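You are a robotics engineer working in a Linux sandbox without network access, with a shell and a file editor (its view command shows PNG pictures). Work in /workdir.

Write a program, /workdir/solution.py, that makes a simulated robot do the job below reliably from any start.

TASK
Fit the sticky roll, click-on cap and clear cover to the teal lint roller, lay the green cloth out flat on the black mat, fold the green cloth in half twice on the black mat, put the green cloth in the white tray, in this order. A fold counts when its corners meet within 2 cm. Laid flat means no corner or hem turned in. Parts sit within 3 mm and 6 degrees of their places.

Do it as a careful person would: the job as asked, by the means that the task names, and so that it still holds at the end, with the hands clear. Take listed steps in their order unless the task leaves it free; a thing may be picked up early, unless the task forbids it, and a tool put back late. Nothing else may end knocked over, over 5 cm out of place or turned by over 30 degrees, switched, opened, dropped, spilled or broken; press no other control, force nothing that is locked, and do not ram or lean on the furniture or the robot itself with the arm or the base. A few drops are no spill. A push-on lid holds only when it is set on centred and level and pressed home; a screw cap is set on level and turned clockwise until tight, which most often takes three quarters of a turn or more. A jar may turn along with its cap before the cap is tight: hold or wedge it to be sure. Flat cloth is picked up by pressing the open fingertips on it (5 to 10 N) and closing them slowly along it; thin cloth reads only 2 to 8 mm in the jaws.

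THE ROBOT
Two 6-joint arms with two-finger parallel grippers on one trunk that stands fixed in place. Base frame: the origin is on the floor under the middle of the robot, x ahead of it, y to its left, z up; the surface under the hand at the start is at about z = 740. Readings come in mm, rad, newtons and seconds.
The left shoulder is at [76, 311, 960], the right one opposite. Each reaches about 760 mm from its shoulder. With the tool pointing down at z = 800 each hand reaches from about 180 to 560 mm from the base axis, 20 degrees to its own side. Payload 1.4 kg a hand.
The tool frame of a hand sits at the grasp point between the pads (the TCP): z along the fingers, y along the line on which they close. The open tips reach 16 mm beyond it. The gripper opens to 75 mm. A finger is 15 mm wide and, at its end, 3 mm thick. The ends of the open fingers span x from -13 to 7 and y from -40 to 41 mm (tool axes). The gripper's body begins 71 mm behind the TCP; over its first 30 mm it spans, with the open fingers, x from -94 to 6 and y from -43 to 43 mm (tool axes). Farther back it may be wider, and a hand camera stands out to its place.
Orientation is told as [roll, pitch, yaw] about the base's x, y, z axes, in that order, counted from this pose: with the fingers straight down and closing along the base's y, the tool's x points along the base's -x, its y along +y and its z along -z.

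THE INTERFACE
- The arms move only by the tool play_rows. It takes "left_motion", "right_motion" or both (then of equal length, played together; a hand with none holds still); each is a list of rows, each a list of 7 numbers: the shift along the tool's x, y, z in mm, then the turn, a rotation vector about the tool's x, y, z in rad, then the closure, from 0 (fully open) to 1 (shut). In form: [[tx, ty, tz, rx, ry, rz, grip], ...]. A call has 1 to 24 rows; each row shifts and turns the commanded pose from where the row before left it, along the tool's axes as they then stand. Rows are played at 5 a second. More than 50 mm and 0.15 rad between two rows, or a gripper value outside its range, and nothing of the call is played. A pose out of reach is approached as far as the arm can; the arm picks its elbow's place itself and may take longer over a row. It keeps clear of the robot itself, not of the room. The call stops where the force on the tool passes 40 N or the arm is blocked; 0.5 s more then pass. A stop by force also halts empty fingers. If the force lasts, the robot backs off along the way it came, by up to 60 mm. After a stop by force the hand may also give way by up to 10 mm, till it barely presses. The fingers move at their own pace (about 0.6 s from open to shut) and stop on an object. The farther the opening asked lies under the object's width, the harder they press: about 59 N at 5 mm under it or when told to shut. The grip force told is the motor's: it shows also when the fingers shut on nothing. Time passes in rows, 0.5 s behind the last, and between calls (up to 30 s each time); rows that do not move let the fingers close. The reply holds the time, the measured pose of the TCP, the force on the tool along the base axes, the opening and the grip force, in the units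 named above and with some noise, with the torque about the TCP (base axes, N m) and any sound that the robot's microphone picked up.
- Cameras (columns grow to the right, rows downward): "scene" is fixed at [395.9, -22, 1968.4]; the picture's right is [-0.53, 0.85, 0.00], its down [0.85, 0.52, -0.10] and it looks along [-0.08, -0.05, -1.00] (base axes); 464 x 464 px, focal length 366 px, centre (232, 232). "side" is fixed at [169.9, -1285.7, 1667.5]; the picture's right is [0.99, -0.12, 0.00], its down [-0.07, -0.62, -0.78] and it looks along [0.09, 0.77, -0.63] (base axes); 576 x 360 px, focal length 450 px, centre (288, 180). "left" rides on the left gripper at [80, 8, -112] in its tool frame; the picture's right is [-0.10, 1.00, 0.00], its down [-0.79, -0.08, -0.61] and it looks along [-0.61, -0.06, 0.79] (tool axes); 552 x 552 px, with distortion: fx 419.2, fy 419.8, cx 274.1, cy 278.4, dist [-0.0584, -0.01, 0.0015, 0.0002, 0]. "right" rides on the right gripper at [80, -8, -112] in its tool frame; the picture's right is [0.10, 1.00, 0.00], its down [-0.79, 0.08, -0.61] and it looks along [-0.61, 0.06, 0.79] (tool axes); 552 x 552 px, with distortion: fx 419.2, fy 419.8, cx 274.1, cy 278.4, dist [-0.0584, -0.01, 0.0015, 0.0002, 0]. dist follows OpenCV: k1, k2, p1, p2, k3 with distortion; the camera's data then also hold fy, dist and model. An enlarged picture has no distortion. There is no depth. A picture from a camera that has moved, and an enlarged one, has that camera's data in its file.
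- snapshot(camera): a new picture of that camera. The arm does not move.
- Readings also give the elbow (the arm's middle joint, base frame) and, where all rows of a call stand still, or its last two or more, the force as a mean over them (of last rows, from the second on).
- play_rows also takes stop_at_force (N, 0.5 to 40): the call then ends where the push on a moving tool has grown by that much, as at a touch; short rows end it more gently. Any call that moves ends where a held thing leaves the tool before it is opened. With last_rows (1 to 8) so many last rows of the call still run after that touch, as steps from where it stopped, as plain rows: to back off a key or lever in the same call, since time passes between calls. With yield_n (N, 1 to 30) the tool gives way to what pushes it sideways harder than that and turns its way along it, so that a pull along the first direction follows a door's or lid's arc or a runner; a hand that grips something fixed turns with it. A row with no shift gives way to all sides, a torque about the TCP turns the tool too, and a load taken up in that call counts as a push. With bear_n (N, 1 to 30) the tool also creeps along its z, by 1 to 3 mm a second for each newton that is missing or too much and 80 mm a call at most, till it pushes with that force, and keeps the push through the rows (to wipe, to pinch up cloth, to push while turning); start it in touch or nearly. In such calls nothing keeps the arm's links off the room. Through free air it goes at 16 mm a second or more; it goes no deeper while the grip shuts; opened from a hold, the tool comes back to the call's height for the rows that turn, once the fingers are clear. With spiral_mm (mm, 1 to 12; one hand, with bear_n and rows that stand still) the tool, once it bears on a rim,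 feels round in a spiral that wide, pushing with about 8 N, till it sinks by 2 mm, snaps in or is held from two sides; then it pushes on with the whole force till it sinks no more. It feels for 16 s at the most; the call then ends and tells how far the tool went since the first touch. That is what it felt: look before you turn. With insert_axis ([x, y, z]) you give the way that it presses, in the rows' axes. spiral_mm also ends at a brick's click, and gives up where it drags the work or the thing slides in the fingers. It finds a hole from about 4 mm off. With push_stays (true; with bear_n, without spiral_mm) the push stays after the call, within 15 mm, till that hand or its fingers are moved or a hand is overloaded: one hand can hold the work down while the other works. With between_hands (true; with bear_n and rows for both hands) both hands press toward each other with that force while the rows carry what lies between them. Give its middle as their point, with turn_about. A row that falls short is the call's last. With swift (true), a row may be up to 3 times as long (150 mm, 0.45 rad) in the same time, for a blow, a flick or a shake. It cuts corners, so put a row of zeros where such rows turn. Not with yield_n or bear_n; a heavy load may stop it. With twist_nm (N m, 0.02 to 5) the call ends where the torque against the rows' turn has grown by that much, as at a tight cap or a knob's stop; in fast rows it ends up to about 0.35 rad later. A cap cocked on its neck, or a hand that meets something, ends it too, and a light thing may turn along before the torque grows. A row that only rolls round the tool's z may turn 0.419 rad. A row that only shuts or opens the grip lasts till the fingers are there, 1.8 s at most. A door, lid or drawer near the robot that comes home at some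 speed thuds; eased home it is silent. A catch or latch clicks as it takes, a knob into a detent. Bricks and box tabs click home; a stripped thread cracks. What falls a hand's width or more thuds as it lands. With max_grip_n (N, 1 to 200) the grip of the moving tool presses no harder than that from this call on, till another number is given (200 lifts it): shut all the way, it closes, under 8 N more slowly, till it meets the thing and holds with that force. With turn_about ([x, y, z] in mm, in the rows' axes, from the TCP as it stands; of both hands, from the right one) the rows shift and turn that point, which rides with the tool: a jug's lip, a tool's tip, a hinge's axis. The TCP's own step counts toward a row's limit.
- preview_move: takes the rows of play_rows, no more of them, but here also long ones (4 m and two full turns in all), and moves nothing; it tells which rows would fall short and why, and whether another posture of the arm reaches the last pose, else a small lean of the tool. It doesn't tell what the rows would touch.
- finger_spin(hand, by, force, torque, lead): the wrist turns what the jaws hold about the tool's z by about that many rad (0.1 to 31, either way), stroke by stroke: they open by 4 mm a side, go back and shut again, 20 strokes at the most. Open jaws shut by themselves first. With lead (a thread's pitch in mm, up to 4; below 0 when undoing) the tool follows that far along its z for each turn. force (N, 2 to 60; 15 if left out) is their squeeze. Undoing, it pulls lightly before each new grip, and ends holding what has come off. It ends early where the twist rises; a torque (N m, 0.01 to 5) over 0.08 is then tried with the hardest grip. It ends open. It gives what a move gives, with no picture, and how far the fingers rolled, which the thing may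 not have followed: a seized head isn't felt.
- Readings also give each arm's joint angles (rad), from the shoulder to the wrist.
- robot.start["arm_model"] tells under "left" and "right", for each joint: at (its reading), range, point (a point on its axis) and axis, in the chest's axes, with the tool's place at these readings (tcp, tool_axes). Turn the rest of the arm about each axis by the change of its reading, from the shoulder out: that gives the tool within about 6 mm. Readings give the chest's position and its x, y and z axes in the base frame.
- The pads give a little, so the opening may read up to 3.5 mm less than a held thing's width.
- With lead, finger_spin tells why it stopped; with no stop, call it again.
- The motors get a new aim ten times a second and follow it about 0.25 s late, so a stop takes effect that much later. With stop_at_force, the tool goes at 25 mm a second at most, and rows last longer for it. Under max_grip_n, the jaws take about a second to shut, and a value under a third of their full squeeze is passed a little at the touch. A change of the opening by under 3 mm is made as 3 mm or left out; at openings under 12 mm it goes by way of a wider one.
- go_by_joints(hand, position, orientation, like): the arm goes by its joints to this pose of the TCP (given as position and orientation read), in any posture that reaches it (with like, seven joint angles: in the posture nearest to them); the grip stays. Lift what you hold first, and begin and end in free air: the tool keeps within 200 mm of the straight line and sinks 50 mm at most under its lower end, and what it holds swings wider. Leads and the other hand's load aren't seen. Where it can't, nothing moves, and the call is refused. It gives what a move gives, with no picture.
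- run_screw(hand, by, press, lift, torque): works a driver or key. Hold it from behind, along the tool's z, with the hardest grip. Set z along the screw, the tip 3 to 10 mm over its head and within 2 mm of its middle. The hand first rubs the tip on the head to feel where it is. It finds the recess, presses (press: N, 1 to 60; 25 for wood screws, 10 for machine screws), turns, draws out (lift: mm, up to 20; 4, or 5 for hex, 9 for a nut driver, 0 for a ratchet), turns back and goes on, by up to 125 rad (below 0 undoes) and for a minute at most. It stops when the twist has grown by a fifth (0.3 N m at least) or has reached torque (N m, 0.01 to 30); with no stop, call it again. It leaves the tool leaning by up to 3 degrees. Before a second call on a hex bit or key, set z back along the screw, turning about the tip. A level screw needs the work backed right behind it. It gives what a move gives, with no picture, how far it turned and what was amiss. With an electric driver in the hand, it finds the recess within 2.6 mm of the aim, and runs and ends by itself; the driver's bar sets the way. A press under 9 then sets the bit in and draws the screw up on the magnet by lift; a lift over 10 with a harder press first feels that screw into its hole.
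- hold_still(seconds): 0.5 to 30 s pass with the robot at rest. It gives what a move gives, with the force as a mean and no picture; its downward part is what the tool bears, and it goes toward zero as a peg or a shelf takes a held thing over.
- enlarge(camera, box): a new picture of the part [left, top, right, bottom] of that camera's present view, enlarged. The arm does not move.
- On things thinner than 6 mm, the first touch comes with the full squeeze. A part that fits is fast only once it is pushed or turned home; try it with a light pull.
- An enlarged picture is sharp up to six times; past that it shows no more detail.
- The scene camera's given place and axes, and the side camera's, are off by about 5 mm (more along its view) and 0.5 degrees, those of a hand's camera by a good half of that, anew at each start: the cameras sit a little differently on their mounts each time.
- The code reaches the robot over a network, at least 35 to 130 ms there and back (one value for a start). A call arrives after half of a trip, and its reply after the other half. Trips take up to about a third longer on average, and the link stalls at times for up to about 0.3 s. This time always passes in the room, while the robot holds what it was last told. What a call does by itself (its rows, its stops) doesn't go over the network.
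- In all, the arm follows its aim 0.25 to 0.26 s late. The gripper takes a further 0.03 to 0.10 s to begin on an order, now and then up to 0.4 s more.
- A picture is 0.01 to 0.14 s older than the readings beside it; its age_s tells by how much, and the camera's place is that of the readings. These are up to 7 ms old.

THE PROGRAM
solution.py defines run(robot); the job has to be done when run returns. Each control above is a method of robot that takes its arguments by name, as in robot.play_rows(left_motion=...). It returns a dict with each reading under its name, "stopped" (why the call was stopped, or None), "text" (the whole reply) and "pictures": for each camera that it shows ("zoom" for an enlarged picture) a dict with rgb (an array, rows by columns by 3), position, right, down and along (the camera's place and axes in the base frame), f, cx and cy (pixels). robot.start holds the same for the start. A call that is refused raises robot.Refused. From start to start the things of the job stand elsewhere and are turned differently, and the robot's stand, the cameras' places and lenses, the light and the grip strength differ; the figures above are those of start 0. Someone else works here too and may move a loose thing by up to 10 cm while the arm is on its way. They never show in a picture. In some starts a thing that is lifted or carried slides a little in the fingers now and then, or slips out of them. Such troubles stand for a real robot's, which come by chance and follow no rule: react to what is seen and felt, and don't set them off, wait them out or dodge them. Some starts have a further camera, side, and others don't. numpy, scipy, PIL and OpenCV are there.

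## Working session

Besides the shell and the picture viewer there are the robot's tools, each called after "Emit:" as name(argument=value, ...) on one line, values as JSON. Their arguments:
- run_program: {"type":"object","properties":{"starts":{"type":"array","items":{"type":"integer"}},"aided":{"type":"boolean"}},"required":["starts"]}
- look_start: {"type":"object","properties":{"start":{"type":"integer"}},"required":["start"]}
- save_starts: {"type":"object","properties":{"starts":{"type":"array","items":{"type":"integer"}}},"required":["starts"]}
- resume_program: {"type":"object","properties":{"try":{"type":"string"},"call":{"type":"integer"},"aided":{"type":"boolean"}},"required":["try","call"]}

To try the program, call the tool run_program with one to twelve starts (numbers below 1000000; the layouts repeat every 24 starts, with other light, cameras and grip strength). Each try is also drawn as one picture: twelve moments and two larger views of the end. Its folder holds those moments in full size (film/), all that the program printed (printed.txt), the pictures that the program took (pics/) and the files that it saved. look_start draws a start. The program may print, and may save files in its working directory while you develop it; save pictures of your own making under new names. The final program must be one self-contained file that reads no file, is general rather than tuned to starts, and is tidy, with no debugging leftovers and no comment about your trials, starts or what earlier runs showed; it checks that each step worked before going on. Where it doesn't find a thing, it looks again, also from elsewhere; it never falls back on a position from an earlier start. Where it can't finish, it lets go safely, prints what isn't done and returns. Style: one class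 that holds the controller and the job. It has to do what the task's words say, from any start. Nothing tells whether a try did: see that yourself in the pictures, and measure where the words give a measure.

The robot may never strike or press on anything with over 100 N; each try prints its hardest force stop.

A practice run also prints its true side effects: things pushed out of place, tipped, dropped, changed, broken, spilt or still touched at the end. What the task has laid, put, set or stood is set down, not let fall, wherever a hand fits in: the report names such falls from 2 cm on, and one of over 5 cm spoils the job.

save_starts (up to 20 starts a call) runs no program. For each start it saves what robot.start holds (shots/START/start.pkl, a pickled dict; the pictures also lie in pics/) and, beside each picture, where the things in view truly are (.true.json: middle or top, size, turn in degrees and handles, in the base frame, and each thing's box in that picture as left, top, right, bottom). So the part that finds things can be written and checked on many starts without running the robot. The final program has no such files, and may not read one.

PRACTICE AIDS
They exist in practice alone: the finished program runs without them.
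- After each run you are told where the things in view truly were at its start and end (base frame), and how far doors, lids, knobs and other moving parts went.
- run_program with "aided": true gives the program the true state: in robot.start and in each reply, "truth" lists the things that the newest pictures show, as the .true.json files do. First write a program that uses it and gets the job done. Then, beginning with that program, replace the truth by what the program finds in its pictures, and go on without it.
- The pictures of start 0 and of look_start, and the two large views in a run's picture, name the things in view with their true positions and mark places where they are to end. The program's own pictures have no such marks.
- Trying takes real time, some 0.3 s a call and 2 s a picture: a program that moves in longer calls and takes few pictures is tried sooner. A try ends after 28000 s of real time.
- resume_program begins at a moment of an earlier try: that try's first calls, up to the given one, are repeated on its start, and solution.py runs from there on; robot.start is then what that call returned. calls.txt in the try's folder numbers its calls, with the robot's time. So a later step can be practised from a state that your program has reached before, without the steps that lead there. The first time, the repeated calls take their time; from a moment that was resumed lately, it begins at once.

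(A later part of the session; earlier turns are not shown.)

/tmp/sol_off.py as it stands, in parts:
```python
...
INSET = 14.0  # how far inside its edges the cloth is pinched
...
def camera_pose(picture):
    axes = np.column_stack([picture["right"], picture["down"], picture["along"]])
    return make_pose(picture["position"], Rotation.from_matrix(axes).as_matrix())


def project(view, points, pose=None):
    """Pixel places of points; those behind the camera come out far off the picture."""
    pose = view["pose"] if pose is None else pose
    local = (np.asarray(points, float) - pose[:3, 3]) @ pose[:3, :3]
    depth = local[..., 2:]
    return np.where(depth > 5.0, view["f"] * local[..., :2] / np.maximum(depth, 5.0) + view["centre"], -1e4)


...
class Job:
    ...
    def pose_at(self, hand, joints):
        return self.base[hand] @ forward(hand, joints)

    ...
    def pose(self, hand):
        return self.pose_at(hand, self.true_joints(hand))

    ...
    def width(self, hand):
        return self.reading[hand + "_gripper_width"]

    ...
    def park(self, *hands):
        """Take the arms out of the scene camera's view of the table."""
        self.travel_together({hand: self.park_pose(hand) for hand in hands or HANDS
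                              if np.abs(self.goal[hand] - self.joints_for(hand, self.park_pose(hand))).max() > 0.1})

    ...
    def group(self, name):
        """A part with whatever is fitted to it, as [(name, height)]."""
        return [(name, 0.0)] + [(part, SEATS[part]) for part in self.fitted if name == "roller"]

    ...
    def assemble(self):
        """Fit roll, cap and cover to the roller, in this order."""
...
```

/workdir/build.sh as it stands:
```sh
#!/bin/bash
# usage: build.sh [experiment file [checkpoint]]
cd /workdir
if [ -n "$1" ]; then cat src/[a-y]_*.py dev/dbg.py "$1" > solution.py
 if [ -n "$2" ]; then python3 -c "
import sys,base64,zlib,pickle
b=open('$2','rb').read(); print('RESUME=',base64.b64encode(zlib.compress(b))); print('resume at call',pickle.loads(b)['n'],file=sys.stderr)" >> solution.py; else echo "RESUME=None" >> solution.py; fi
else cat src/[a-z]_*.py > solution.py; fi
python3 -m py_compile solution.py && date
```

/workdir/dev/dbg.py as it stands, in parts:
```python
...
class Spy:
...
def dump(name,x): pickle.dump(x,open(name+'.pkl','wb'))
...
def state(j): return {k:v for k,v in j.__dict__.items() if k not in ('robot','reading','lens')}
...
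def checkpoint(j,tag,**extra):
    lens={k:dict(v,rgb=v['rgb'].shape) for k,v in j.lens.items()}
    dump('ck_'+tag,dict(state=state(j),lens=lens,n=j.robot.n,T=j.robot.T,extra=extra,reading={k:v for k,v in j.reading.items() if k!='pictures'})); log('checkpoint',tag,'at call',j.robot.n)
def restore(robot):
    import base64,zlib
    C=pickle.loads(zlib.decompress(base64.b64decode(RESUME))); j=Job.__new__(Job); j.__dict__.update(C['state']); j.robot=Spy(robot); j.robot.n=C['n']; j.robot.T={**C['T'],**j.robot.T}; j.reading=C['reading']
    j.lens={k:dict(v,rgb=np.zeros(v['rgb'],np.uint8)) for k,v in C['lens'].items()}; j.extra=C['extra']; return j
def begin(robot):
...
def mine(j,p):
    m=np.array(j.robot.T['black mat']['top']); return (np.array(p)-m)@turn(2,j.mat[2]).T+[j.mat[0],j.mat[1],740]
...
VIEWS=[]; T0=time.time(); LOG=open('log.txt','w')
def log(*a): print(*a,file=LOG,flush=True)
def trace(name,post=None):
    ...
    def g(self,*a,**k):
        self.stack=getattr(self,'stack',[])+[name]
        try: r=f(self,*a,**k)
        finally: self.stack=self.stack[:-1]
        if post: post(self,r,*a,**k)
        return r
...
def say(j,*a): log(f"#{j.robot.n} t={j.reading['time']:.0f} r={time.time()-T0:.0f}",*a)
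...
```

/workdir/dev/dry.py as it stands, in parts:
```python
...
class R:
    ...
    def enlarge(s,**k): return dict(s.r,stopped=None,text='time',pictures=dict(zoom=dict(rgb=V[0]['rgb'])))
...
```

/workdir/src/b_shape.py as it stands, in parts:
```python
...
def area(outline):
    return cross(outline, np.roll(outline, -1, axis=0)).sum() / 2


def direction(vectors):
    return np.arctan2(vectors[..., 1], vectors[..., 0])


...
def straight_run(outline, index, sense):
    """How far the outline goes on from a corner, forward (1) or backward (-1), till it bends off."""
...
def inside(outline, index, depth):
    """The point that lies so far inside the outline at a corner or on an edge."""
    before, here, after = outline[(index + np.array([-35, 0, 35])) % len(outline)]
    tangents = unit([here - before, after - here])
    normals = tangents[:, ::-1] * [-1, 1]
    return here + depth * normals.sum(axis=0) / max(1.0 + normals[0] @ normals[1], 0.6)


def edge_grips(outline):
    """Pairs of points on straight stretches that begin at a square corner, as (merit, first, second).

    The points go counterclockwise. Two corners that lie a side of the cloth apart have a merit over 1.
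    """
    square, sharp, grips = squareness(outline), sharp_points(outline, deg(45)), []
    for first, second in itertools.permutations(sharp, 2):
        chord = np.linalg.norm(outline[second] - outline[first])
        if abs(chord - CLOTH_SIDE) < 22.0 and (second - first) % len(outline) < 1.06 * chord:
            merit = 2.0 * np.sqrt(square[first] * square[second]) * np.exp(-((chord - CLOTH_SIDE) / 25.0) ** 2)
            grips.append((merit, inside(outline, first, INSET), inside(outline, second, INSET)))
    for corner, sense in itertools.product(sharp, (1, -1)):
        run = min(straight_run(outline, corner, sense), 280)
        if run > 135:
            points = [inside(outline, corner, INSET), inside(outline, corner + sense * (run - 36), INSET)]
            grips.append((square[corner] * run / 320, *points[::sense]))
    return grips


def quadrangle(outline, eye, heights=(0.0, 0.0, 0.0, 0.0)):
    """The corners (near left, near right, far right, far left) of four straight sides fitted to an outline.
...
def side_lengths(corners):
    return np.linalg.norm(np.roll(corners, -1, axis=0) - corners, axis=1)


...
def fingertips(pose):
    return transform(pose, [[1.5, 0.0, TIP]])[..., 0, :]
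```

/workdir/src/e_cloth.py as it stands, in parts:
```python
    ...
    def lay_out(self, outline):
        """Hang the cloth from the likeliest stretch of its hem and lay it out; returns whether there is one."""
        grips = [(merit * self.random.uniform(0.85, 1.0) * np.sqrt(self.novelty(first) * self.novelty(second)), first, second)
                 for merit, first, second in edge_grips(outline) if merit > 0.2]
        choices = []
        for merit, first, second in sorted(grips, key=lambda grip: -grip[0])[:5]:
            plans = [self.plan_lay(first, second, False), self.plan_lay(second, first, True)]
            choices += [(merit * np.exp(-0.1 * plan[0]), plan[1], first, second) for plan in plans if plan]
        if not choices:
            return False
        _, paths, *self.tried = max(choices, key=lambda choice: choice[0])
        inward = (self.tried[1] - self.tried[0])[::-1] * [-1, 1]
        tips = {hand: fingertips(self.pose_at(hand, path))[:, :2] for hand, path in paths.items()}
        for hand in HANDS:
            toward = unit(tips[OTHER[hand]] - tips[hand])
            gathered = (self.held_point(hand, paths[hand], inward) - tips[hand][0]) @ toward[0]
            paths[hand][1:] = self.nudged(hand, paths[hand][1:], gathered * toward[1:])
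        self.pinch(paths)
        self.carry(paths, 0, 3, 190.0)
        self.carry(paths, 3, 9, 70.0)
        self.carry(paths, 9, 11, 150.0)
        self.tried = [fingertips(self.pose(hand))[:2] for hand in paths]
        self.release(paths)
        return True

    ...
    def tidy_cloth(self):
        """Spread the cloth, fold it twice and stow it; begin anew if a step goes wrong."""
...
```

```bash
cd /workdir && python3 - <<'EOF'
p='/workdir/src/b_shape.py'; s=open(p).read()
s=s.replace('''        run = min(straight_run(outline, corner, sense), 280)
        if run > 135:
            points = [inside(outline, corner, INSET), inside(outline, corner + sense * (run - 36), INSET)]
            grips.append((square[corner] * run / 320, *points[::sense]))
''','''        straight = straight_run(outline, corner, sense)
        for run in np.unique(np.minimum(straight, [215, 280])) if straight > 135 else ():
            points = [inside(outline, corner, INSET), inside(outline, corner + sense * (run - 36), INSET)]
            grips.append((square[corner] * run / 320, *points[::sense]))
''')
open(p,'w').write(s)
p='/workdir/src/e_cloth.py'; s=open(p).read()
s=s.replace("key=lambda grip: -grip[0])[:5]","key=lambda grip: -grip[0])[:14]")
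open(p,'w').write(s)
EOF
cat > dev/tr_cl.py <<'EOF'
def tipof(j,h): return fingertips(j.pose(h))
def ori(j,h): P=j.pose(h); return np.degrees([direction(-P[:3,0]),np.arccos(-P[2,2])]).round().astype(int).tolist()
def ii(x): return np.round(x).astype(int).tolist()
def cl(j):
    t=j.robot.T.get('green cloth')
    return '' if t is None or 'black mat' not in j.robot.T else f"{ii(mine(j,t['own_corners']))} open {t['lies_open']} top {t['top_z']:.0f}"
def side(j,tag,p,half=60):
    if 'side' not in j.lens: return
    L=j.lens['side']; u=project(dict(pose=camera_pose(L),f=L['f'],centre=np.array([L['cx'],L['cy']])),np.array(p,float))
    r=j.robot.enlarge(camera='side',box=[int(u[0]-half*1.6),int(u[1]-half),int(u[0]+half*1.6),int(u[1]+half)]); VIEWS.append(dict(camera='side',rgb=r['pictures']['zoom']['rgb'],tag=f'{j.robot.n} {tag}'))
def save_data(j): dump('data',dict(state=state(j),v=VIEWS))
def seen(j,o):
    VIEWS.pop(-2); c,m=quadrangle(o,j.eye); say(j,f'SEE A={area(o)/1e3:.1f} sides {ii(side_lengths(c))} stray {m:.1f}',cl(j)); save_data(j)
    checkpoint(j,'see%d'%j.robot.n)
def pinched(j,r,p,*a,**k):
    say(j,' pinch',j.stack[-1:],[(h[0],j.width(h),ii(tipof(j,h)),ori(j,h)) for h in p],cl(j))
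    [v for v in VIEWS if v['camera']=='scene'][-1].setdefault('marks',[]).extend(fingertips(j.pose_at(h,q[0])) for h,q in p.items())
trace('see_cloth',seen); trace('pinch',pinched)
trace('carry',lambda j,r,p,a,b,s: say(j,'  carry',b,[(j.width(h),ii(tipof(j,h))) for h in p],cl(j)) if 'spread' not in j.stack or b in (7,11) else 0)
trace('farthest_cloth',lambda j,r,h,*a: say(j,'  farthest',h,r))
trace('release',lambda j,r,*a: say(j,' released',cl(j)))
trace('see_tray',lambda j,r: say(j,'tray',j.tray[:2]-j.mat[:2],np.degrees(j.tray[2])))
trace('land',lambda j,r,p,t: say(j,' targets',{h:ii(x) for h,x in t.items()}))
trace('put_cloth_down',lambda j,r: say(j,'PUT DOWN'))
for n in ('draw_out','lay_out'): trace(n)
trace('spread',lambda j,r: (say(j,'FLAT',ii(r)),checkpoint(j,'flat',c=r)))
trace('first_fold',lambda j,r,*a: (say(j,'FOLD1',ii(side_lengths(r))),checkpoint(j,'f1',c=r)))
trace('second_fold',lambda j,r,*a: (say(j,'FOLD2',ii(side_lengths(r))),checkpoint(j,'f2',c=r)))
trace('stow',lambda j,r,*a: say(j,'STOWED'))
_print=print
def print(*a,**k):
    _print(*a,**k)
    if not k: log('!!',*a)
EOF
sed -i 's/log(.checkpoint.,tag,.at call.,j.robot.n)/tag.startswith("see") or log("checkpoint",tag,"at call",j.robot.n)/' dev/dbg.py
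sed -i "s/j.extra=C\['extra'\]; return j/j.extra=C['extra']; j.stack=[]; [j.__dict__.setdefault(k,v) for k,v in dict(tray=None,eye=None,tried=[]).items()]; return j/" dev/dbg.py
cat > dev/e1.py <<'EOF'
@guarded
def run(j):
    j.assemble(); checkpoint(j,'asm'); j.tidy_cloth(); j.park()
EOF
cat dev/tr_asm.py dev/tr_cl.py dev/e1.py > dev/exp_c.py; ./build.sh dev/exp_c.py runs/023_start0/ck_flat.pkl; python3 dev/dry.py 024_start0 356 383 | cut -c1-200 | head -30
```

```text
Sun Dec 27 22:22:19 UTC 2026
Trouble: the corners do not meet after the second fold
checkpoint asm at call 354
#354 t=671 r=1 SEE A=99.0 sides [310, 317, 318, 314] stray 6.3 [[276, -289, 749], [590, -291, 742], [585, 26, 742], [272, 23, 746]] open 1.0 top 751
#354 t=671 r=1 FLAT [[276, 21], [277, -289], [594, -289], [590, 28]]
checkpoint flat at call 354
#361 t=682 r=1  pinch ['first_fold'] [('l', 3, [559, 32, 698], [-72, 28]), ('r', 3, [566, -280, 709], [90, 6])] [[276, -289, 749], [590, -291, 742], [585, 26, 742], [272, 23, 746]] open 1.0 top 751
#362 t=686 r=1   carry 4 [(3, [349, 6, 799]), (3, [350, -272, 798])] [[276, -289, 749], [590, -291, 742], [585, 26, 742], [272, 23, 746]] open 1.0 top 751
#362 t=686 r=1   farthest left [276.6  19.8]
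#362 t=686 r=1   farthest right [ 280.5 -288.7]
#363 t=688 r=1   carry 5 [(3, [306, 4, 744]), (3, [308, -273, 746])] [[276, -289, 749], [590, -291, 742], [585, 26, 742], [272, 23, 746]] open 1.0 top 751
#371 t=695 r=1  released [[276, -289, 749], [590, -291, 742], [585, 26, 742], [272, 23, 746]] open 1.0 top 751
#371 t=695 r=1  targets {'left': [310, 1], 'right': [314, -274]}
#373 t=701 r=2 SEE A=49.3 sides [314, 151, 320, 160] stray 7.6 [[276, -289, 749], [590, -291, 742], [585, 26, 742], [272, 23, 746]] open 1.0 top 751
#373 t=701 r=2 FOLD1 [313, 150, 319, 160]
checkpoint f1 at call 373
#379 t=711 r=7  pinch ['second_fold'] [('r', 3, [350, 4, 719], [-1, 8])] [[276, -289, 749], [590, -291, 742], [585, 26, 742], [272, 23, 746]] open 1.0 top 751
#380 t=715 r=7   carry 4 [(3, [349, -206, 793])] [[276, -289, 749], [590, -291, 742], [585, 26, 742], [272, 23, 746]] open 1.0 top 751
#380 t=715 r=7   farthest right [ 427.  -293.7]
#381 t=717 r=7   carry 5 [(3, [348, -249, 751])] [[276, -289, 749], [590, -291, 742], [585, 26, 742], [272, 23, 746]] open 1.0 top 751
#386 t=721 r=7  released [[276, -289, 749], [590, -291, 742], [585, 26, 742], [272, 23, 746]] open 1.0 top 751
#386 t=721 r=7  targets {'right': [352, -247]}
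#387 t=725 r=7 SEE A=49.3 sides [314, 151, 320, 160] stray 7.6 [[276, -289, 749], [590, -291, 742], [585, 26, 742], [272, 23, 746]] open 1.0 top 751
!! Trouble: the corners do not meet after the second fold
#387 t=725 r=7 PUT DOWN
#387 t=725 r=8 SEE A=49.3 sides [314, 151, 320, 160] stray 7.6 [[276, -289, 749], [590, -291, 742], [585, 26, 742], [272, 23, 746]] open 1.0 top 751
#394 t=736 r=10  pinch ['draw_out'] [('l', 3, [318, -163, 705], [-62, 11])] [[276, -289, 749], [590, -291, 742], [585, 26, 742], [272, 23, 746]] open 1.0 top 751
#396 t=745 r=10   carry 7 [(3, [396, 173, 739])] [[276, -289, 749], [590, -291, 742], [585, 26, 742], [272, 23, 746]] open 1.0 top 751
#398 t=748 r=10  released [[276, -289, 749], [590, -291, 742], [585, 26, 742], [272, 23, 746]] open 1.0 top 751
#399 t=752 r=18 SEE A=49.3 sides [314, 151, 320, 160] stray 7.6 [[276, -289, 749], [590, -291, 742], [585, 26, 742], [272, 23, 746]] open 1.0 top 751
#406 t=763 r=21  pinch ['draw_out'] [('l', 3, [316, -52, 717], [-55, 1])] [[276, -289, 749], [590, -291, 742], [585, 26, 742], [272, 23, 746]] open 1.0 top 751resume at call 354
Traceback (most recent call last):
  File "/workdir/solution.py", line 1856, in tidy_cloth
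    corners = self.spread()
  File "/workdir/solution.py", line 1907, in g
    try: r=f(self,*a,**k)
           ~^^^^^^^^^^^^^
  File "/workdir/solution.py", line 1763, in spread
    raise Trouble("the cloth could not be laid flat")
s.Trouble: the cloth could not be laid flat
```

```bash
cd /workdir && ./build.sh dev/exp_c.py
```

```text
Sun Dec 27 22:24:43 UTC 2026
```

Emit:
run_program(starts=[1,5], aided=true)

```text
start 1: the program ran to its end; ended at 1941 s after 897 calls; force stops 0; side effects: none; picture: runs/028_start1/film.png
truly, at the start (base frame, mm): teal lint roller middle [517.0, 256.0, 832.0], turned -90.0 degrees; sticky roll middle [554.0, 386.0, 790.0], turned -176.0 degrees; clear cover middle [763.0, 245.0, 800.0], turned -118.0 degrees; click-on cap middle [592.0, 293.0, 746.0], turned 97.0 degrees; green cloth middle [345.0, 325.0, 762.0], its own corners [[265.0, 375.0, 749.0], [332.0, 283.0, 741.0], [306.0, 234.0, 775.0], [436.0, 426.0, 742.0]], 23% lying open; black mat top [475.0, -55.0, 740.0], turned -90.0 degrees; cloth tray top [385.0, -435.0, 744.0], turned -90.0 degrees
truly, at the end (base frame, mm): teal lint roller middle [393.0, 582.0, 832.0], turned -44.0 degrees; sticky roll middle [393.0, 583.0, 864.0], turned -129.0 degrees; clear cover middle [394.0, 583.0, 874.0], turned -67.0 degrees; click-on cap middle [393.0, 582.0, 921.0], turned 143.0 degrees; green cloth middle [401.0, -434.0, 756.0], its own corners [[333.0, -509.0, 759.0], [314.0, -493.0, 766.0], [311.0, -501.0, 749.0], [320.0, -502.0, 754.0]], 25% lying open; black mat top [475.0, -55.0, 740.0], turned -90.0 degrees; cloth tray top [385.0, -435.0, 744.0], turned -90.0 degrees; white tray middle [385.0, -435.0, 752.0], turned -90.0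 degrees
Trouble: the corners do not meet after the second fold
Trouble: the corners do not meet after the first fold
Trouble: the fingers missed the cloth
Trouble: the fingers missed the cloth
Trouble: the fingers missed the cloth
Trouble: the fingers missed the cloth
Trouble: the corners do not meet after the second fold
Trouble: the corners do not meet after the second fold

start 5: the program ran to its end; ended at 571 s after 299 calls; force stops 0; side effects: none; picture: runs/028_start5/film.png
truly, at the start (base frame, mm): teal lint roller middle [486.0, 171.0, 832.0], turned 166.0 degrees; sticky roll middle [618.0, 232.0, 790.0], turned -179.0 degrees; clear cover middle [587.0, 115.0, 800.0], turned 163.0 degrees; click-on cap middle [444.0, 322.0, 746.0], turned -166.0 degrees; green cloth middle [308.0, 102.0, 764.0], its own corners [[216.0, 128.0, 755.0], [301.0, 65.0, 742.0], [248.0, 45.0, 769.0], [390.0, 229.0, 743.0]], 23% lying open; black mat top [425.0, -205.0, 740.0], turned -90.0 degrees; cloth tray top [335.0, -585.0, 744.0], turned -90.0 degrees
truly, at the end (base frame, mm): teal lint roller middle [409.0, 556.0, 832.0], turned -138.0 degrees; sticky roll middle [409.0, 556.0, 864.0], turned -114.0 degrees; clear cover middle [410.0, 556.0, 874.0], turned -124.0 degrees; click-on cap middle [409.0, 556.0, 921.0], turned -130.0 degrees; green cloth middle [342.0, -580.0, 753.0], its own corners [[268.0, -653.0, 759.0], [262.0, -659.0, 746.0], [269.0, -648.0, 761.0], [273.0, -659.0, 760.0]], 25% lying open; black mat top [425.0, -205.0, 740.0], turned -90.0 degrees; cloth tray top [335.0, -585.0, 744.0], turned -90.0 degrees; white tray middle [335.0, -585.0, 752.0], turned -90.0 degrees
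```

```bash
cd /workdir; sed -n '/checkpoint asm/,$p' runs/028_start5/log.txt | grep -v '^  #' | cut -c1-210; python3 dev/cl_view.py 028_start5 4 see_cloth farthest
```

```text
checkpoint asm at call 182
#185 t=307 r=345 SEE A=21.1 sides [228, 166, 217, 47] stray 50.3 [[225, 129, 755], [310, 66, 742], [257, 46, 769], [400, 229, 743]] open 0.23 top 802
#191 t=322 r=370  pinch ['draw_out'] [('l', 4.4, [377, 213, 741], [-15, 4])] [[232, 159, 772], [310, 66, 742], [265, 55, 783], [390, 222, 741]] open 0.22 top 803
#193 t=332 r=394   carry 7 [(4.0, [401, 168, 746])] [[412, 36, 742], [422, -235, 742], [371, 24, 742], [411, 177, 742]] open 0.68 top 771
#195 t=335 r=400  released [[412, 35, 742], [422, -235, 742], [371, 24, 742], [394, 204, 743]] open 0.71 top 769
#198 t=339 r=406 SEE A=69.6 sides [212, 420, 425, 191] stray 107.0 [[412, 35, 742], [422, -235, 742], [371, 24, 742], [394, 204, 743]] open 0.71 top 769
#205 t=362 r=441  pinch ['lay_out'] [('l', 3.2, [285, 47, 740], [-63, 4]), ('r', 3.6, [425, -211, 742], [118, 4])] [[412, 33, 742], [432, -223, 749], [368, 25, 742], [378, 198, 744]] open 0.66 top 769
#208 t=375 r=472   carry 11 [(3.2, [266, 11, 746]), (3.2, [266, -278, 746])] [[541, -214, 742], [265, -291, 754], [326, 2, 742], [435, 40, 742]] open 0.77 top 767
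#210 t=378 r=477  released [[542, -214, 742], [249, -292, 742], [327, 2, 742], [435, 40, 742]] open 0.78 top 766
#214 t=393 r=496 SEE A=77.3 sides [327, 290, 304, 208] stray 18.7 [[542, -214, 742], [249, -292, 742], [327, 2, 742], [435, 40, 742]] open 0.78 top 766
#221 t=410 r=514  pinch ['lay_out'] [('l', 2.8, [444, 14, 739], [-72, 4]), ('r', 3.2, [510, -207, 742], [107, 25])] [[514, -219, 742], [249, -293, 742], [329, 3, 742], [439, 41, 742]] open 0.74 top 768
#224 t=422 r=540   carry 11 [(2.8, [264, -21, 745]), (3.2, [268, -246, 747])] [[270, -259, 746], [555, -266, 745], [547, 53, 750], [252, 30, 778]] open 0.93 top 778
#226 t=425 r=545  released [[245, -260, 755], [555, -266, 745], [547, 53, 750], [236, 42, 758]] open 0.99 top 758
#230 t=432 r=551 SEE A=98.1 sides [309, 313, 317, 315] stray 4.0 [[245, -260, 755], [555, -266, 745], [547, 53, 750], [236, 42, 758]] open 0.99 top 758
#237 t=449 r=571  pinch ['lay_out'] [('l', 2.4, [526, 37, 741], [-88, 21]), ('r', 2.4, [528, -249, 741], [92, 5])] [[251, -264, 755], [528, -258, 754], [525, 44, 754], [243, 47, 759]] open 0.93 top 759
#240 t=461 r=599   carry 11 [(2.4, [267, 8, 748]), (2.0, [265, -275, 746])] [[551, -310, 742], [265, -283, 759], [268, 13, 763], [570, 8, 742]] open 0.97 top 763
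#242 t=464 r=604  released [[551, -310, 742], [241, -290, 748], [254, 18, 747], [571, 8, 742]] open 1.0 top 751
#246 t=471 r=609 SEE A=98.4 sides [309, 312, 320, 315] stray 4.7 [[551, -310, 742], [241, -290, 748], [254, 18, 747], [571, 8, 742]] open 1.0 top 751
#246 t=471 r=609 FLAT [[258, 17], [242, -291], [554, -311], [573, 9]]
checkpoint flat at call 246
#253 t=484 r=621  pinch ['first_fold'] [('l', 3.2, [547, -8, 741], [-77, 33]), ('r', 3.2, [528, -297, 741], [87, 5])] [[528, -310, 742], [244, -293, 748], [262, 24, 744], [545, -1, 742]] open 0.97 top 756
#254 t=488 r=630   carry 4 [(2.8, [331, -1, 795]), (3.2, [317, -279, 794])] [[317, -291, 794], [250, -295, 748], [263, 22, 744], [334, 7, 797]] open 0.52 top 811
#255 t=488 r=631   farthest left [261.7  19.8]
#256 t=488 r=632   farthest right [ 249.1 -292.3]
#257 t=490 r=637   carry 5 [(2.8, [300, -4, 757]), (3.2, [286, -276, 749])] [[286, -289, 749], [249, -295, 748], [261, 20, 745], [304, 4, 759]] open 0.52 top 772
#263 t=496 r=648  released [[257, -292, 760], [248, -297, 747], [256, 20, 745], [268, 18, 757]] open 0.52 top 762
#263 t=496 r=648  targets {'left': [294, -1], 'right': [283, -280]}
#267 t=503 r=653 SEE A=49.6 sides [315, 157, 320, 156] stray 2.9 [[257, -292, 760], [248, -297, 747], [256, 20, 745], [268, 18, 757]] open 0.52 top 762
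#267 t=503 r=653 FOLD1 [314, 157, 319, 156]
checkpoint f1 at call 267
#273 t=519 r=670  pinch ['second_fold'] [('r', 6.0, [324, -5, 742], [0, 9])] [[257, -285, 760], [247, -290, 746], [274, 16, 756], [277, 18, 768]] open 0.49 top 770
#274 t=523 r=683   carry 4 [(5.6, [320, -215, 796])] [[255, -279, 760], [245, -283, 746], [271, -192, 813], [275, -193, 827]] open 0.26 top 827
#275 t=523 r=684   farthest right [ 401.2 -295.2]
#276 t=525 r=690   carry 5 [(5.6, [324, -243, 756])] [[255, -281, 759], [246, -286, 746], [273, -224, 776], [278, -225, 789]] open 0.25 top 789
#280 t=530 r=701  released [[246, -284, 750], [244, -288, 745], [255, -282, 760], [257, -295, 750]] open 0.26 top 779
#280 t=530 r=701  targets {'right': [320, -246]}
#283 t=533 r=704 SEE A=24.9 sides [162, 155, 156, 159] stray 7.3 [[246, -284, 750], [244, -288, 745], [255, -282, 760], [257, -295, 750]] open 0.26 top 779
#283 t=533 r=704 FOLD2 [161, 155, 155, 159]
checkpoint f2 at call 283
#285 t=533 r=711 tray [ -79.2 -365.2] 0.0
#291 t=553 r=732  pinch ['stow'] [('r', 8.8, [267, -274, 741], [45, 4])] [[254, -284, 769], [245, -290, 755], [259, -286, 775], [262, -292, 761]] open 0.2 top 785
#293 t=559 r=748   carry 4 [(8.4, [418, -498, 980])] [[402, -508, 1006], [395, -514, 992], [407, -509, 1013], [411, -516, 999]] open 0.14 top 1013
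#294 t=563 r=760   carry 8 [(8.4, [293, -638, 754])] [[280, -647, 781], [271, -654, 768], [285, -648, 788], [287, -655, 773]] open 0.2 top 788
#296 t=566 r=768  released [[274, -652, 759], [268, -658, 746], [276, -647, 761], [279, -658, 760]] open 0.25 top 780
#299 t=571 r=773 SEE A=24.0 sides [155, 147, 158, 161] stray 6.5 [[274, -652, 759], [268, -658, 746], [276, -647, 761], [279, -658, 760]] open 0.25 top 780
#299 t=571 r=773 STOWED
```

View /workdir/dev/t.png

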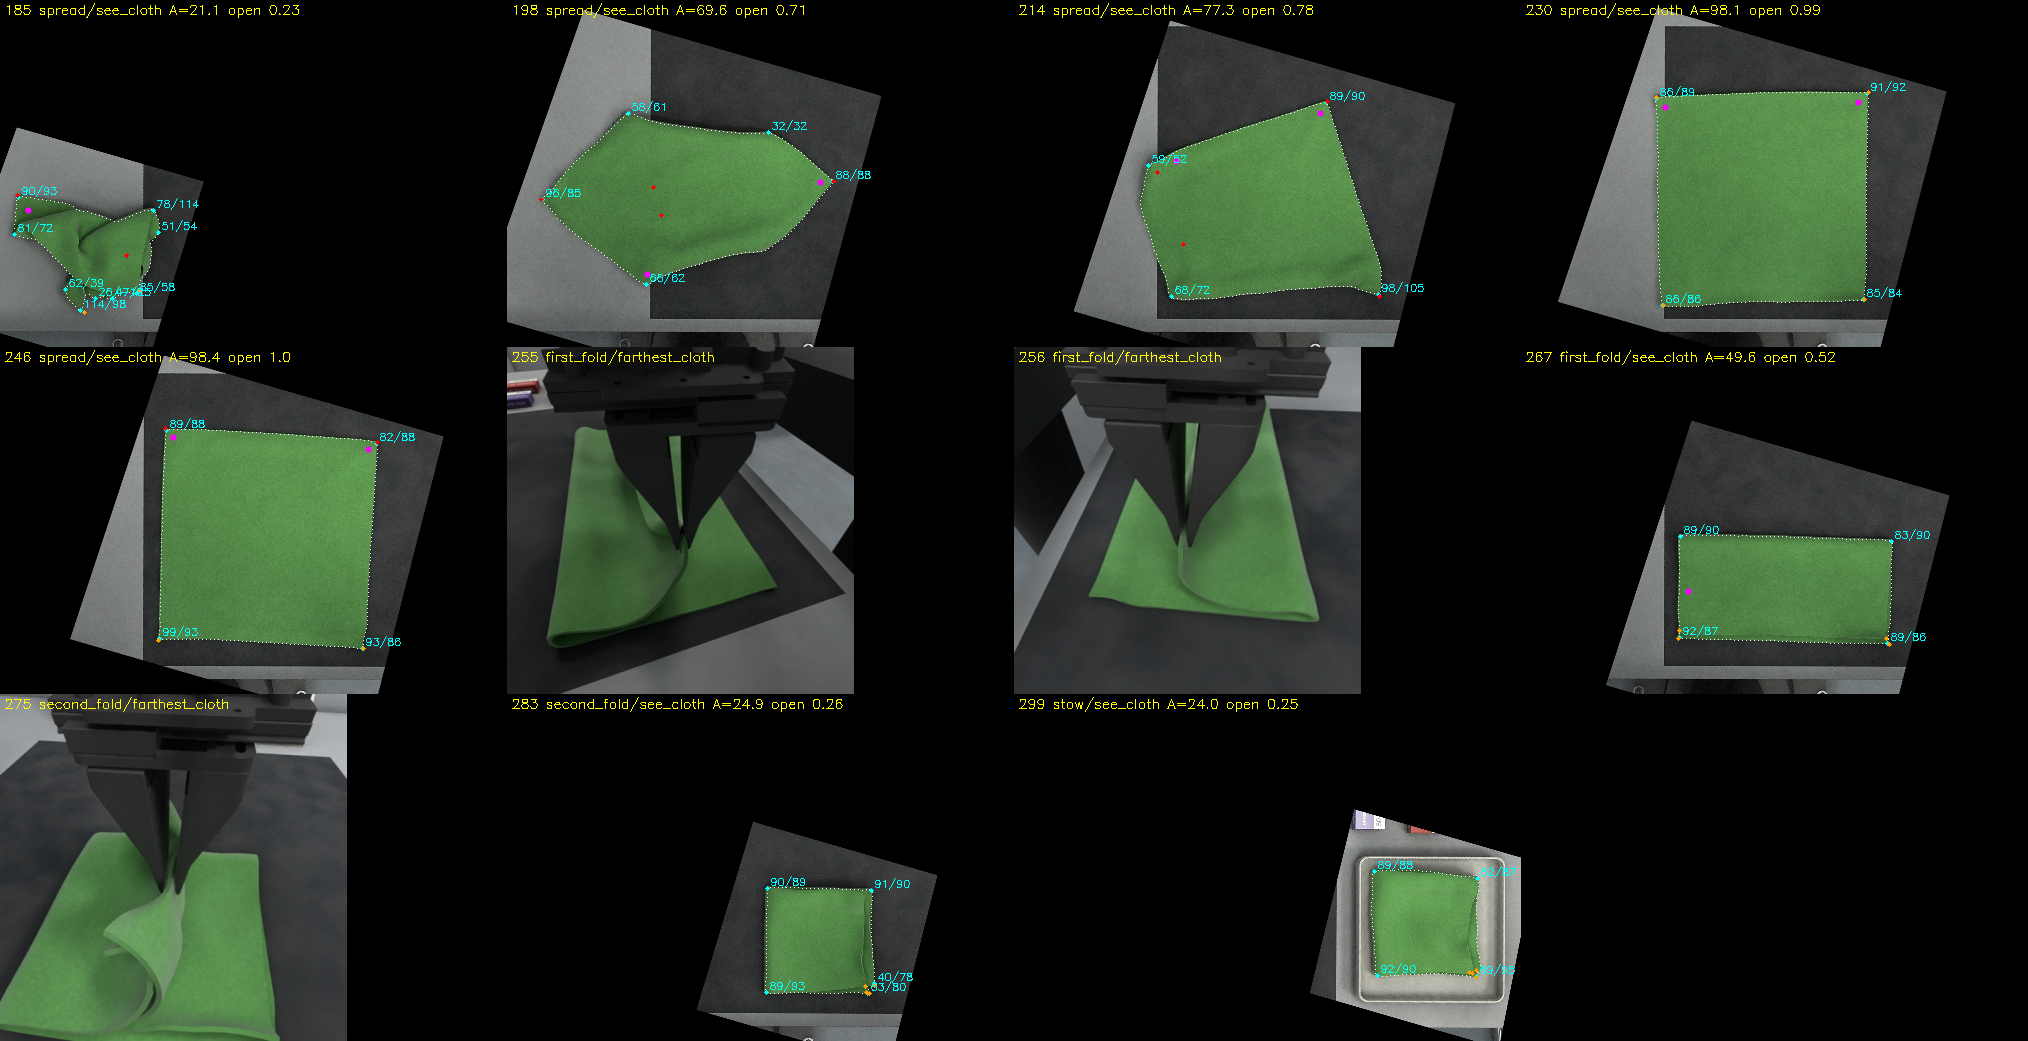

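```bash
cd /workdir && sed -n '/checkpoint asm/,$p' runs/028_start1/log.txt | grep -E 'SEE|!!|FLAT|FOLD|STOW' | sed -E 's/\[\[.*\]\] open/open/; s/ r=[0-9]+//' | cut -c1-110
```

```text
#202 t=326 SEE A=20.9 sides [119, 97, 199, 189] stray 23.8 open 0.23 top 809
#216 t=363 SEE A=48.8 sides [423, 139, 419, 111] stray 80.8 open 0.5 top 781
#232 t=403 SEE A=97.3 sides [305, 318, 317, 309] stray 4.4 open 0.98 top 754
#248 t=443 SEE A=99.0 sides [314, 316, 317, 312] stray 3.9 open 1.0 top 756
#248 t=443 FLAT [[262, 156], [257, -158], [573, -161], [574, 155]]
#267 t=474 SEE A=50.0 sides [316, 157, 320, 158] stray 3.4 open 0.52 top 758
#267 t=474 FOLD1 [314, 158, 319, 160]
#283 t=502 SEE A=33.0 sides [248, 211, 323, 57] stray 59.9 open 0.35 top 779
!! Trouble: the corners do not meet after the second fold
#285 t=502 SEE A=33.0 sides [248, 210, 322, 57] stray 59.1 open 0.35 top 779
#299 t=534 SEE A=47.7 sides [391, 205, 336, 93] stray 61.7 open 0.5 top 770
#315 t=579 SEE A=48.7 sides [242, 149, 257, 276] stray 13.3 open 0.49 top 783
#329 t=614 SEE A=45.3 sides [316, 171, 249, 174] stray 40.4 open 0.47 top 773
#345 t=658 SEE A=71.3 sides [265, 317, 201, 302] stray 12.6 open 0.72 top 775
#361 t=717 SEE A=98.8 sides [309, 318, 320, 312] stray 8.6 open 1.0 top 756
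#361 t=717 FLAT [[269, 163], [260, -146], [578, -158], [581, 162]]
#381 t=750 SEE A=50.8 sides [314, 163, 322, 157] stray 5.1 open 0.53 top 765
!! Trouble: the corners do not meet after the first fold
#383 t=750 SEE A=50.8 sides [314, 163, 322, 157] stray 5.3 open 0.53 top 765
!! Trouble: the fingers missed the cloth
#395 t=778 SEE A=49.7 sides [309, 165, 311, 156] stray 6.4 open 0.51 top 764
#409 t=818 SEE A=38.2 sides [299, 105, 303, 161] stray 38.8 open 0.4 top 782
#423 t=852 SEE A=45.6 sides [390, 121, 418, 116] stray 63.5 open 0.48 top 779
!! Trouble: the fingers missed the cloth
#434 t=870 SEE A=45.3 sides [388, 122, 418, 116] stray 67.3 open 0.47 top 779
#447 t=903 SEE A=35.3 sides [361, 139, 351, 64] stray 60.9 open 0.37 top 793
#461 t=938 SEE A=29.2 sides [338, 102, 331, 78] stray 50.5 open 0.31 top 787
!! Trouble: the fingers missed the cloth
#473 t=960 SEE A=30.2 sides [338, 103, 340, 82] stray 48.7 open 0.32 top 785
#487 t=990 SEE A=55.9 sides [36, 309, 326, 438] stray 47.2 open 0.57 top 778
#503 t=1034 SEE A=98.9 sides [309, 315, 319, 315] stray 7.6 open 0.99 top 755
#503 t=1034 FLAT [[259, 161], [261, -148], [576, -144], [574, 175]]
!! Trouble: the fingers missed the cloth
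#518 t=1062 SEE A=98.6 sides [318, 314, 318, 308] stray 6.9 open 1.0 top 755
#518 t=1062 FLAT [[264, 165], [267, -153], [581, -142], [572, 175]]
#537 t=1098 SEE A=49.9 sides [321, 159, 319, 154] stray 9.4 open 0.52 top 760
#537 t=1098 FOLD1 [319, 160, 318, 156]
#554 t=1135 SEE A=26.7 sides [168, 164, 156, 168] stray 11.6 open 0.27 top 789
!! Trouble: the corners do not meet after the second fold
#556 t=1135 SEE A=26.6 sides [168, 163, 156, 168] stray 11.7 open 0.27 top 789
#570 t=1170 SEE A=53.1 sides [306, 109, 357, 236] stray 40.6 open 0.54 top 780
#584 t=1202 SEE A=46.9 sides [395, 327, 286, 62] stray 81.1 open 0.48 top 774
#600 t=1239 SEE A=97.1 sides [306, 319, 318, 305] stray 5.1 open 0.99 top 756
#616 t=1289 SEE A=99.9 sides [315, 316, 317, 317] stray 5.4 open 1.0 top 754
#632 t=1329 SEE A=100.4 sides [316, 315, 318, 319] stray 5.7 open 1.0 top 755
#648 t=1367 SEE A=99.6 sides [316, 311, 318, 319] stray 7.2 open 1.0 top 754
#664 t=1406 SEE A=100.2 sides [316, 315, 318, 318] stray 5.6 open 1.0 top 756
#680 t=1449 SEE A=99.5 sides [315, 312, 317, 318] stray 4.6 open 1.0 top 760
#696 t=1487 SEE A=100.1 sides [315, 316, 317, 318] stray 4.6 open 1.0 top 756
#712 t=1527 SEE A=99.5 sides [313, 315, 317, 316] stray 4.5 open 0.99 top 754
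#728 t=1567 SEE A=99.9 sides [314, 315, 317, 318] stray 3.4 open 1.0 top 757
#744 t=1612 SEE A=100.2 sides [315, 316, 318, 317] stray 4.0 open 1.0 top 753
#760 t=1652 SEE A=99.9 sides [314, 315, 318, 317] stray 4.4 open 1.0 top 757
#760 t=1652 FLAT [[257, 155], [266, -158], [581, -154], [574, 165]]
#781 t=1685 SEE A=49.8 sides [316, 157, 320, 156] stray 3.0 open 0.52 top 759
#781 t=1685 FOLD1 [315, 159, 319, 158]
#798 t=1714 SEE A=34.1 sides [267, 207, 327, 51] stray 56.0 open 0.37 top 776
!! Trouble: the corners do not meet after the second fold
#800 t=1714 SEE A=34.1 sides [267, 207, 329, 51] stray 56.2 open 0.37 top 776
#814 t=1749 SEE A=63.6 sides [299, 315, 295, 145] stray 36.8 open 0.63 top 777
#830 t=1798 SEE A=98.0 sides [302, 318, 319, 315] stray 7.3 open 1.0 top 756
#846 t=1839 SEE A=99.7 sides [316, 316, 316, 316] stray 6.0 open 1.0 top 752
#846 t=1839 FLAT [[256, 150], [279, -165], [595, -145], [571, 170]]
#864 t=1874 SEE A=49.8 sides [314, 156, 320, 158] stray 4.1 open 0.51 top 764
#864 t=1874 FOLD1 [313, 158, 319, 159]
#881 t=1903 SEE A=25.0 sides [158, 157, 157, 160] stray 6.9 open 0.27 top 780
#881 t=1903 FOLD2 [158, 159, 157, 162]
#897 t=1941 SEE A=24.2 sides [165, 154, 151, 154] stray 8.8 open 0.25 top 778
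#897 t=1941 STOWED
```

```bash
cd /workdir && cat > dev/folds.py <<'EOF'
"""fold statistics from logs. usage: folds.py pattern"""
import sys,glob,re,ast,numpy as np
def corners(l):
    m=re.search(r'(\[\[[-\d, \[\]]+\]\]) open',l); return np.array(ast.literal_eval(m.group(1)),float)
for f in sorted(glob.glob('/workdir/runs/'+sys.argv[1]+'/log.txt')):
    L=open(f).read().split('\n'); mode=None
    for k,l in enumerate(L):
        m=re.search(r"pinch \['(first_fold|second_fold|stow)'\] (\[.*?\)\]) ",l)
        if m: mode=m.group(1); g=ast.literal_eval(m.group(2)); c1=corners(l); c0=last
        if ' SEE ' in l and 'open' in l:
            c=corners(l); info=re.search(r'A=.*stray [\d.]+',l).group(0); verdict=L[k+1][-24:] if '!!' in L[k+1] else 'ok'
            if mode=='first_fold':
                o=np.argsort(c0[:,0]); n=o[:2][np.argsort(-c0[o[:2],1])]; r=o[2:][np.argsort(-c0[o[2:],1])]
                print(f[14:-8],l.split()[0],'F1 up-low',(c[r]-c[n]).astype(int).tolist(),'w',[(x[1],x[3]) for x in g],'drag',(c1[n]-c0[n])[:,:2].astype(int).tolist(),info,verdict)
            elif mode:
                d=c[:,None]-c; o=np.argsort(c0[:,1]) if mode=='second_fold' else np.arange(4)
                print(f[14:-8],l.split()[0],'F2' if mode=='second_fold' else 'ST','2D %.0f 3D %.0f'%(np.linalg.norm(d[...,:2],axis=2).max(),np.linalg.norm(d,axis=2).max()),(c[o]-[*c[:,:2].mean(0),740]).round().astype(int).tolist(),'w',g[0][1],info,verdict)
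            mode=None; last=c
EOF
python3 dev/folds.py '028*'
```

```text
028_start1 #267 F1 up-low [[14, -7, 3], [6, 4, 3]] w [(2.8, [-90, 4]), (3.1, [89, 16])] drag [[5, 3], [9, -4]] A=50.0 sides [316, 157, 320, 158] stray 3.4 ok
028_start1 #283 F2 2D 236 3D 236 [[1, -60, 13], [7, -56, 14], [21, -56, 17], [-29, 174, 2]] w 3.1 A=33.0 sides [248, 211, 323, 57] stray 59.9 et after the second fold
028_start1 #381 F1 up-low [[14, -5, 7], [22, -1, 4]] w [(2.8, [-91, 8]), (2.2, [89, 21])] drag [[10, 3], [10, -4]] A=50.8 sides [314, 163, 322, 157] stray 5.1 eet after the first fold
028_start1 #537 F1 up-low [[2, -5, 7], [20, -3, 13]] w [(3.4, [-88, 4]), (2.0, [92, 29])] drag [[0, -3], [9, -4]] A=49.9 sides [321, 159, 319, 154] stray 9.4 ok
028_start1 #554 F2 2D 38 3D 38 [[16, -12, 6], [-1, -8, 2], [-6, 2, 6], [-8, 18, 8]] w 3.6 A=26.7 sides [168, 164, 156, 168] stray 11.6 et after the second fold
028_start1 #781 F1 up-low [[8, -2, 7], [8, 7, 4]] w [(3.1, [-89, 4]), (2.8, [90, 25])] drag [[14, 4], [9, -2]] A=49.8 sides [316, 157, 320, 156] stray 3.0 ok
028_start1 #798 F2 2D 264 3D 264 [[0, -70, 13], [7, -58, 18], [18, -66, 16], [-25, 194, 5]] w 2.5 A=34.1 sides [267, 207, 327, 51] stray 56.0 et after the second fold
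028_start1 #864 F1 up-low [[17, 1, 0], [16, 6, 19]] w [(2.2, [-86, 4]), (3.4, [78, 24])] drag [[7, -2], [13, -4]] A=49.8 sides [314, 156, 320, 158] stray 4.1 ok
028_start1 #881 F2 2D 27 3D 28 [[-7, -2, 4], [2, 2, 13], [-10, 7, 19], [14, -6, 11]] w 7.6 A=25.0 sides [158, 157, 157, 160] stray 6.9 ok
028_start1 #897 ST 2D 25 3D 26 [[14, -8, 19], [-6, 8, 26], [-8, 0, 9], [0, -1, 14]] w 9.0 A=24.2 sides [165, 154, 151, 154] stray 8.8 ok
028_start5 #267 F1 up-low [[12, -2, 12], [9, 5, 13]] w [(3.2, [-77, 33]), (3.2, [87, 5])] drag [[8, 6], [3, -3]] A=49.6 sides [315, 157, 320, 156] stray 2.9 ok
028_start5 #283 F2 2D 16 3D 20 [[-6, -1, 5], [-4, 3, 10], [6, -8, 10], [4, 5, 20]] w 6.0 A=24.9 sides [162, 155, 156, 159] stray 7.3 ok
028_start5 #299 ST 2D 14 3D 20 [[0, 2, 19], [-6, -4, 6], [2, 7, 21], [5, -4, 20]] w 8.8 A=24.0 sides [155, 147, 158, 161] stray 6.5 ok
```

```bash
cd /workdir && grep -A9 "pinch \['first_fold'\]" runs/028_start1/log.txt | grep -v '^  #' | sed -E 's/ r=[0-9]+//; s/ open.*//; s/, /,/g' | grep -v '^--' | grep -v -E 'SEE|FOLD|checkp' | cut -c1-170 | head -36; grep "pinch \['second_fold'\]" -B3 runs/028_start1/log.txt | grep -E 'pinch|SEE' | sed -E 's/ r=[0-9]+//; s/ open.*//; s/, /,/g; s/A=.*stray//'| cut -c1-170; grep -B1 -A1 "missed" runs/028_start1/log.txt | cut -c1-200
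```

```text
#255 t=457  pinch ['first_fold'] [('l',2.8,[560,143,739],[-90,4]),('r',3.1,[549,-145,740],[89,16])] [[268,-161,753],[549,-158,742],[557,153,754],[264,156,745]]
#256 t=461   carry 4 [(2.8,[336,139,795]),(3.1,[332,-145,796])] [[269,-162,753],[332,-156,797],[335,149,808],[264,155,745]]
#257 t=461   farthest left [263.5 153.2]
#258 t=461   farthest right [ 266.  -156.7]
#259 t=463   carry 5 [(2.8,[301,134,752]),(3.1,[301,-143,749])] [[265,-160,754],[300,-155,751],[301,145,766],[265,155,745]]
#263 t=468  released [[265,-160,753],[271,-156,756],[278,149,748],[264,156,745]]
#263 t=468  targets {'left': [298,139],'right': [300,-143]}
#368 t=731  pinch ['first_fold'] [('l',2.8,[566,147,739],[-91,8]),('r',2.2,[562,-142,741],[89,21])] [[562,-152,752],[564,158,745],[278,168,748],[271,-146,742]]
#369 t=735   carry 4 [(2.8,[344,146,795]),(2.2,[336,-135,796])] [[335,-144,807],[345,157,800],[278,168,748],[271,-146,742]]
#370 t=735   farthest left [276.8 167.3]
#371 t=735   farthest right [ 271.5 -145.3]
#372 t=738   carry 5 [(2.8,[312,150,750]),(2.2,[308,-132,749])] [[307,-141,761],[313,161,756],[276,167,748],[269,-145,742]]
#377 t=743  released [[291,-146,746],[288,163,755],[274,168,748],[269,-145,742]]
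#377 t=743  targets {'left': [310,153],'right': [306,-132]}
!! Trouble: the corners do not meet after the first fold
#381 t=750 PUT DOWN
#525 t=1075  pinch ['first_fold'] [('l',3.4,[550,161,738],[-88,4]),('r',2.0,[568,-127,742],[92,29])] [[278,-154,742],[269,155,755],[548,171,742],[568,-128,750]]
#526 t=1079   carry 4 [(3.1,[335,152,793]),(1.7,[343,-135,796])] [[278,-154,742],[269,155,755],[335,163,794],[343,-135,802]]
#527 t=1079   farthest left [264.1 151.5]
#528 t=1079   farthest right [ 278.5 -152.7]
#529 t=1082   carry 5 [(3.1,[299,140,749]),(1.7,[314,-139,751])] [[280,-154,742],[268,155,755],[299,151,751],[314,-140,757]]
#533 t=1091  released [[277,-152,742],[267,155,753],[269,150,760],[297,-155,755]]
#533 t=1091  targets {'left': [299,139],'right': [312,-138]}
#767 t=1666  pinch ['first_fold'] [('l',3.1,[560,149,739],[-89,4]),('r',2.8,[561,-139,741],[90,25])] [[279,-159,754],[561,-146,741],[557,159,745],[271,159,748]]
#768 t=1670   carry 4 [(2.8,[332,140,793]),(2.8,[342,-142,794])] [[280,-159,754],[342,-150,794],[332,151,798],[270,159,748]]
#769 t=1670   farthest left [268.9 156.9]
#770 t=1670   farthest right [ 275.4 -153.5]
#771 t=1672   carry 5 [(2.8,[307,141,749]),(2.8,[316,-138,751])] [[279,-158,754],[316,-147,752],[307,151,753],[268,158,748]]
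#777 t=1678  released [[274,-157,754],[282,-150,758],[275,157,755],[267,159,748]]
#777 t=1678  targets {'left': [303,144],'right': [309,-139]}
#853 t=1853  pinch ['first_fold'] [('l',2.2,[559,152,739],[-86,4]),('r',3.4,[572,-129,741],[78,24])] [[556,167,754],[261,146,748],[291,-167,745],[571,-137,742]]
#854 t=1857   carry 4 [(2.2,[329,136,792]),(3.1,[356,-146,795])] [[328,152,806],[263,146,748],[289,-166,745],[358,-155,796]]
#855 t=1857   farthest left [261.  143.6]
#856 t=1857   farthest right [ 288.5 -164. ]
#857 t=1859   carry 5 [(2.2,[292,131,746]),(3.1,[328,-142,752])] [[292,147,760],[260,146,748],[289,-167,745],[331,-151,754]]
#860 t=1868  released [[279,148,748],[262,147,748],[287,-166,745],[302,-160,764]]
#267 t=474 SEE  3.4 [[265,-160,753],[271,-156,756],[278,149,748],[264,156,745]]
#274 t=488  pinch ['second_fold'] [('r',3.1,[329,134,741],[0,14])] [[264,-151,753],[271,-147,755],[290,161,762],[283,155,762]]
#537 t=1098 SEE  9.4 [[277,-152,742],[267,155,753],[269,150,760],[297,-155,755]]
#544 t=1114  pinch ['second_fold'] [('r',3.6,[333,142,741],[6,18])] [[277,-145,742],[274,152,766],[271,147,772],[296,-147,756]]
#781 t=1685 SEE  3.0 [[274,-157,754],[282,-150,758],[275,157,755],[267,159,748]]
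#788 t=1699  pinch ['second_fold'] [('r',2.5,[336,143,742],[1,14])] [[272,-150,754],[279,-138,758],[291,160,773],[275,161,749]]
#864 t=1874 SEE  4.1 [[279,148,748],[262,147,748],[287,-166,745],[303,-160,764]]
#871 t=1889  pinch ['second_fold'] [('r',7.6,[333,127,739],[5,15])] [[287,149,765],[270,157,749],[285,-156,745],[300,-150,763]]
#383 t=750 r=1051 SEE A=50.8 sides [314, 163, 322, 157] stray 5.3 [[291, -146, 746], [288, 163, 755], [274, 168, 748], [269, -145, 742]] open 0.53 top 765
!! Trouble: the fingers missed the cloth
  #390 play_rows t=771.0: left hand out of reach, approached as far as the arm can: row 1 (row 1: the arm can't take that pose from this posture; short by 0.0 mm and 0.052 rad)
--
#423 t=852 r=1207 SEE A=45.6 sides [390, 121, 418, 116] stray 63.5 [[456, -207, 742], [469, 36, 742], [416, 193, 779], [318, -47, 742]] open 0.48 top 779
!! Trouble: the fingers missed the cloth
#431 t=866 r=1221  released [[460, -215, 742], [472, 25, 742], [418, 188, 779], [310, -45, 742]] open 0.47 top 779
--
#461 t=938 r=1337 SEE A=29.2 sides [338, 102, 331, 78] stray 50.5 [[423, 164, 742], [407, -72, 776], [377, -122, 742], [427, 2, 752]] open 0.31 top 787
!! Trouble: the fingers missed the cloth
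  #468 play_rows t=952.3: left hand out of reach, approached as far as the arm can: row 1 (row 1: the arm can't take that pose from this posture; short by 0.0 mm and 0.052 rad)
--
checkpoint flat at call 503
!! Trouble: the fingers missed the cloth
#512 t=1051 r=1508  released [[269, -150, 742], [269, 158, 755], [550, 173, 742], [551, -139, 744]] open 0.96 top 770
```

```bash
cd /workdir && grep -E '^  #' runs/028_start1/log.txt | sed -E 's/^ *#([0-9]+) /\1 /' | awk '$1>200' | cut -c1-200 | head -20; sed -n '388,392p;428,432p;508,512p' runs/028_start1/calls.txt | cut -c1-250; python3 dev/cl_view.py 028_start1 5 "383 " "395 " "409 " "423 " "434 " "447 " "461 " "473 " "503 " "518 "
```

```text
390 play_rows t=771.0: left hand out of reach, approached as far as the arm can: row 1 (row 1: the arm can't take that pose from this posture; short by 0.0 mm and 0.052 rad)
468 play_rows t=952.3: left hand out of reach, approached as far as the arm can: row 1 (row 1: the arm can't take that pose from this posture; short by 0.0 mm and 0.052 rad)
388 763.6 s play_rows
389 769.2 s play_rows
390 771.0 s play_rows
391 771.9 s go_by_joints
392 773.5 s play_rows
428 860.9 s play_rows
429 862.7 s play_rows
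430 864.1 s play_rows
431 865.8 s play_rows
432 870.0 s play_rows
508 1044.9 s play_rows
509 1045.9 s play_rows
510 1047.7 s play_rows
511 1049.0 s play_rows
512 1051.2 s play_rows
```

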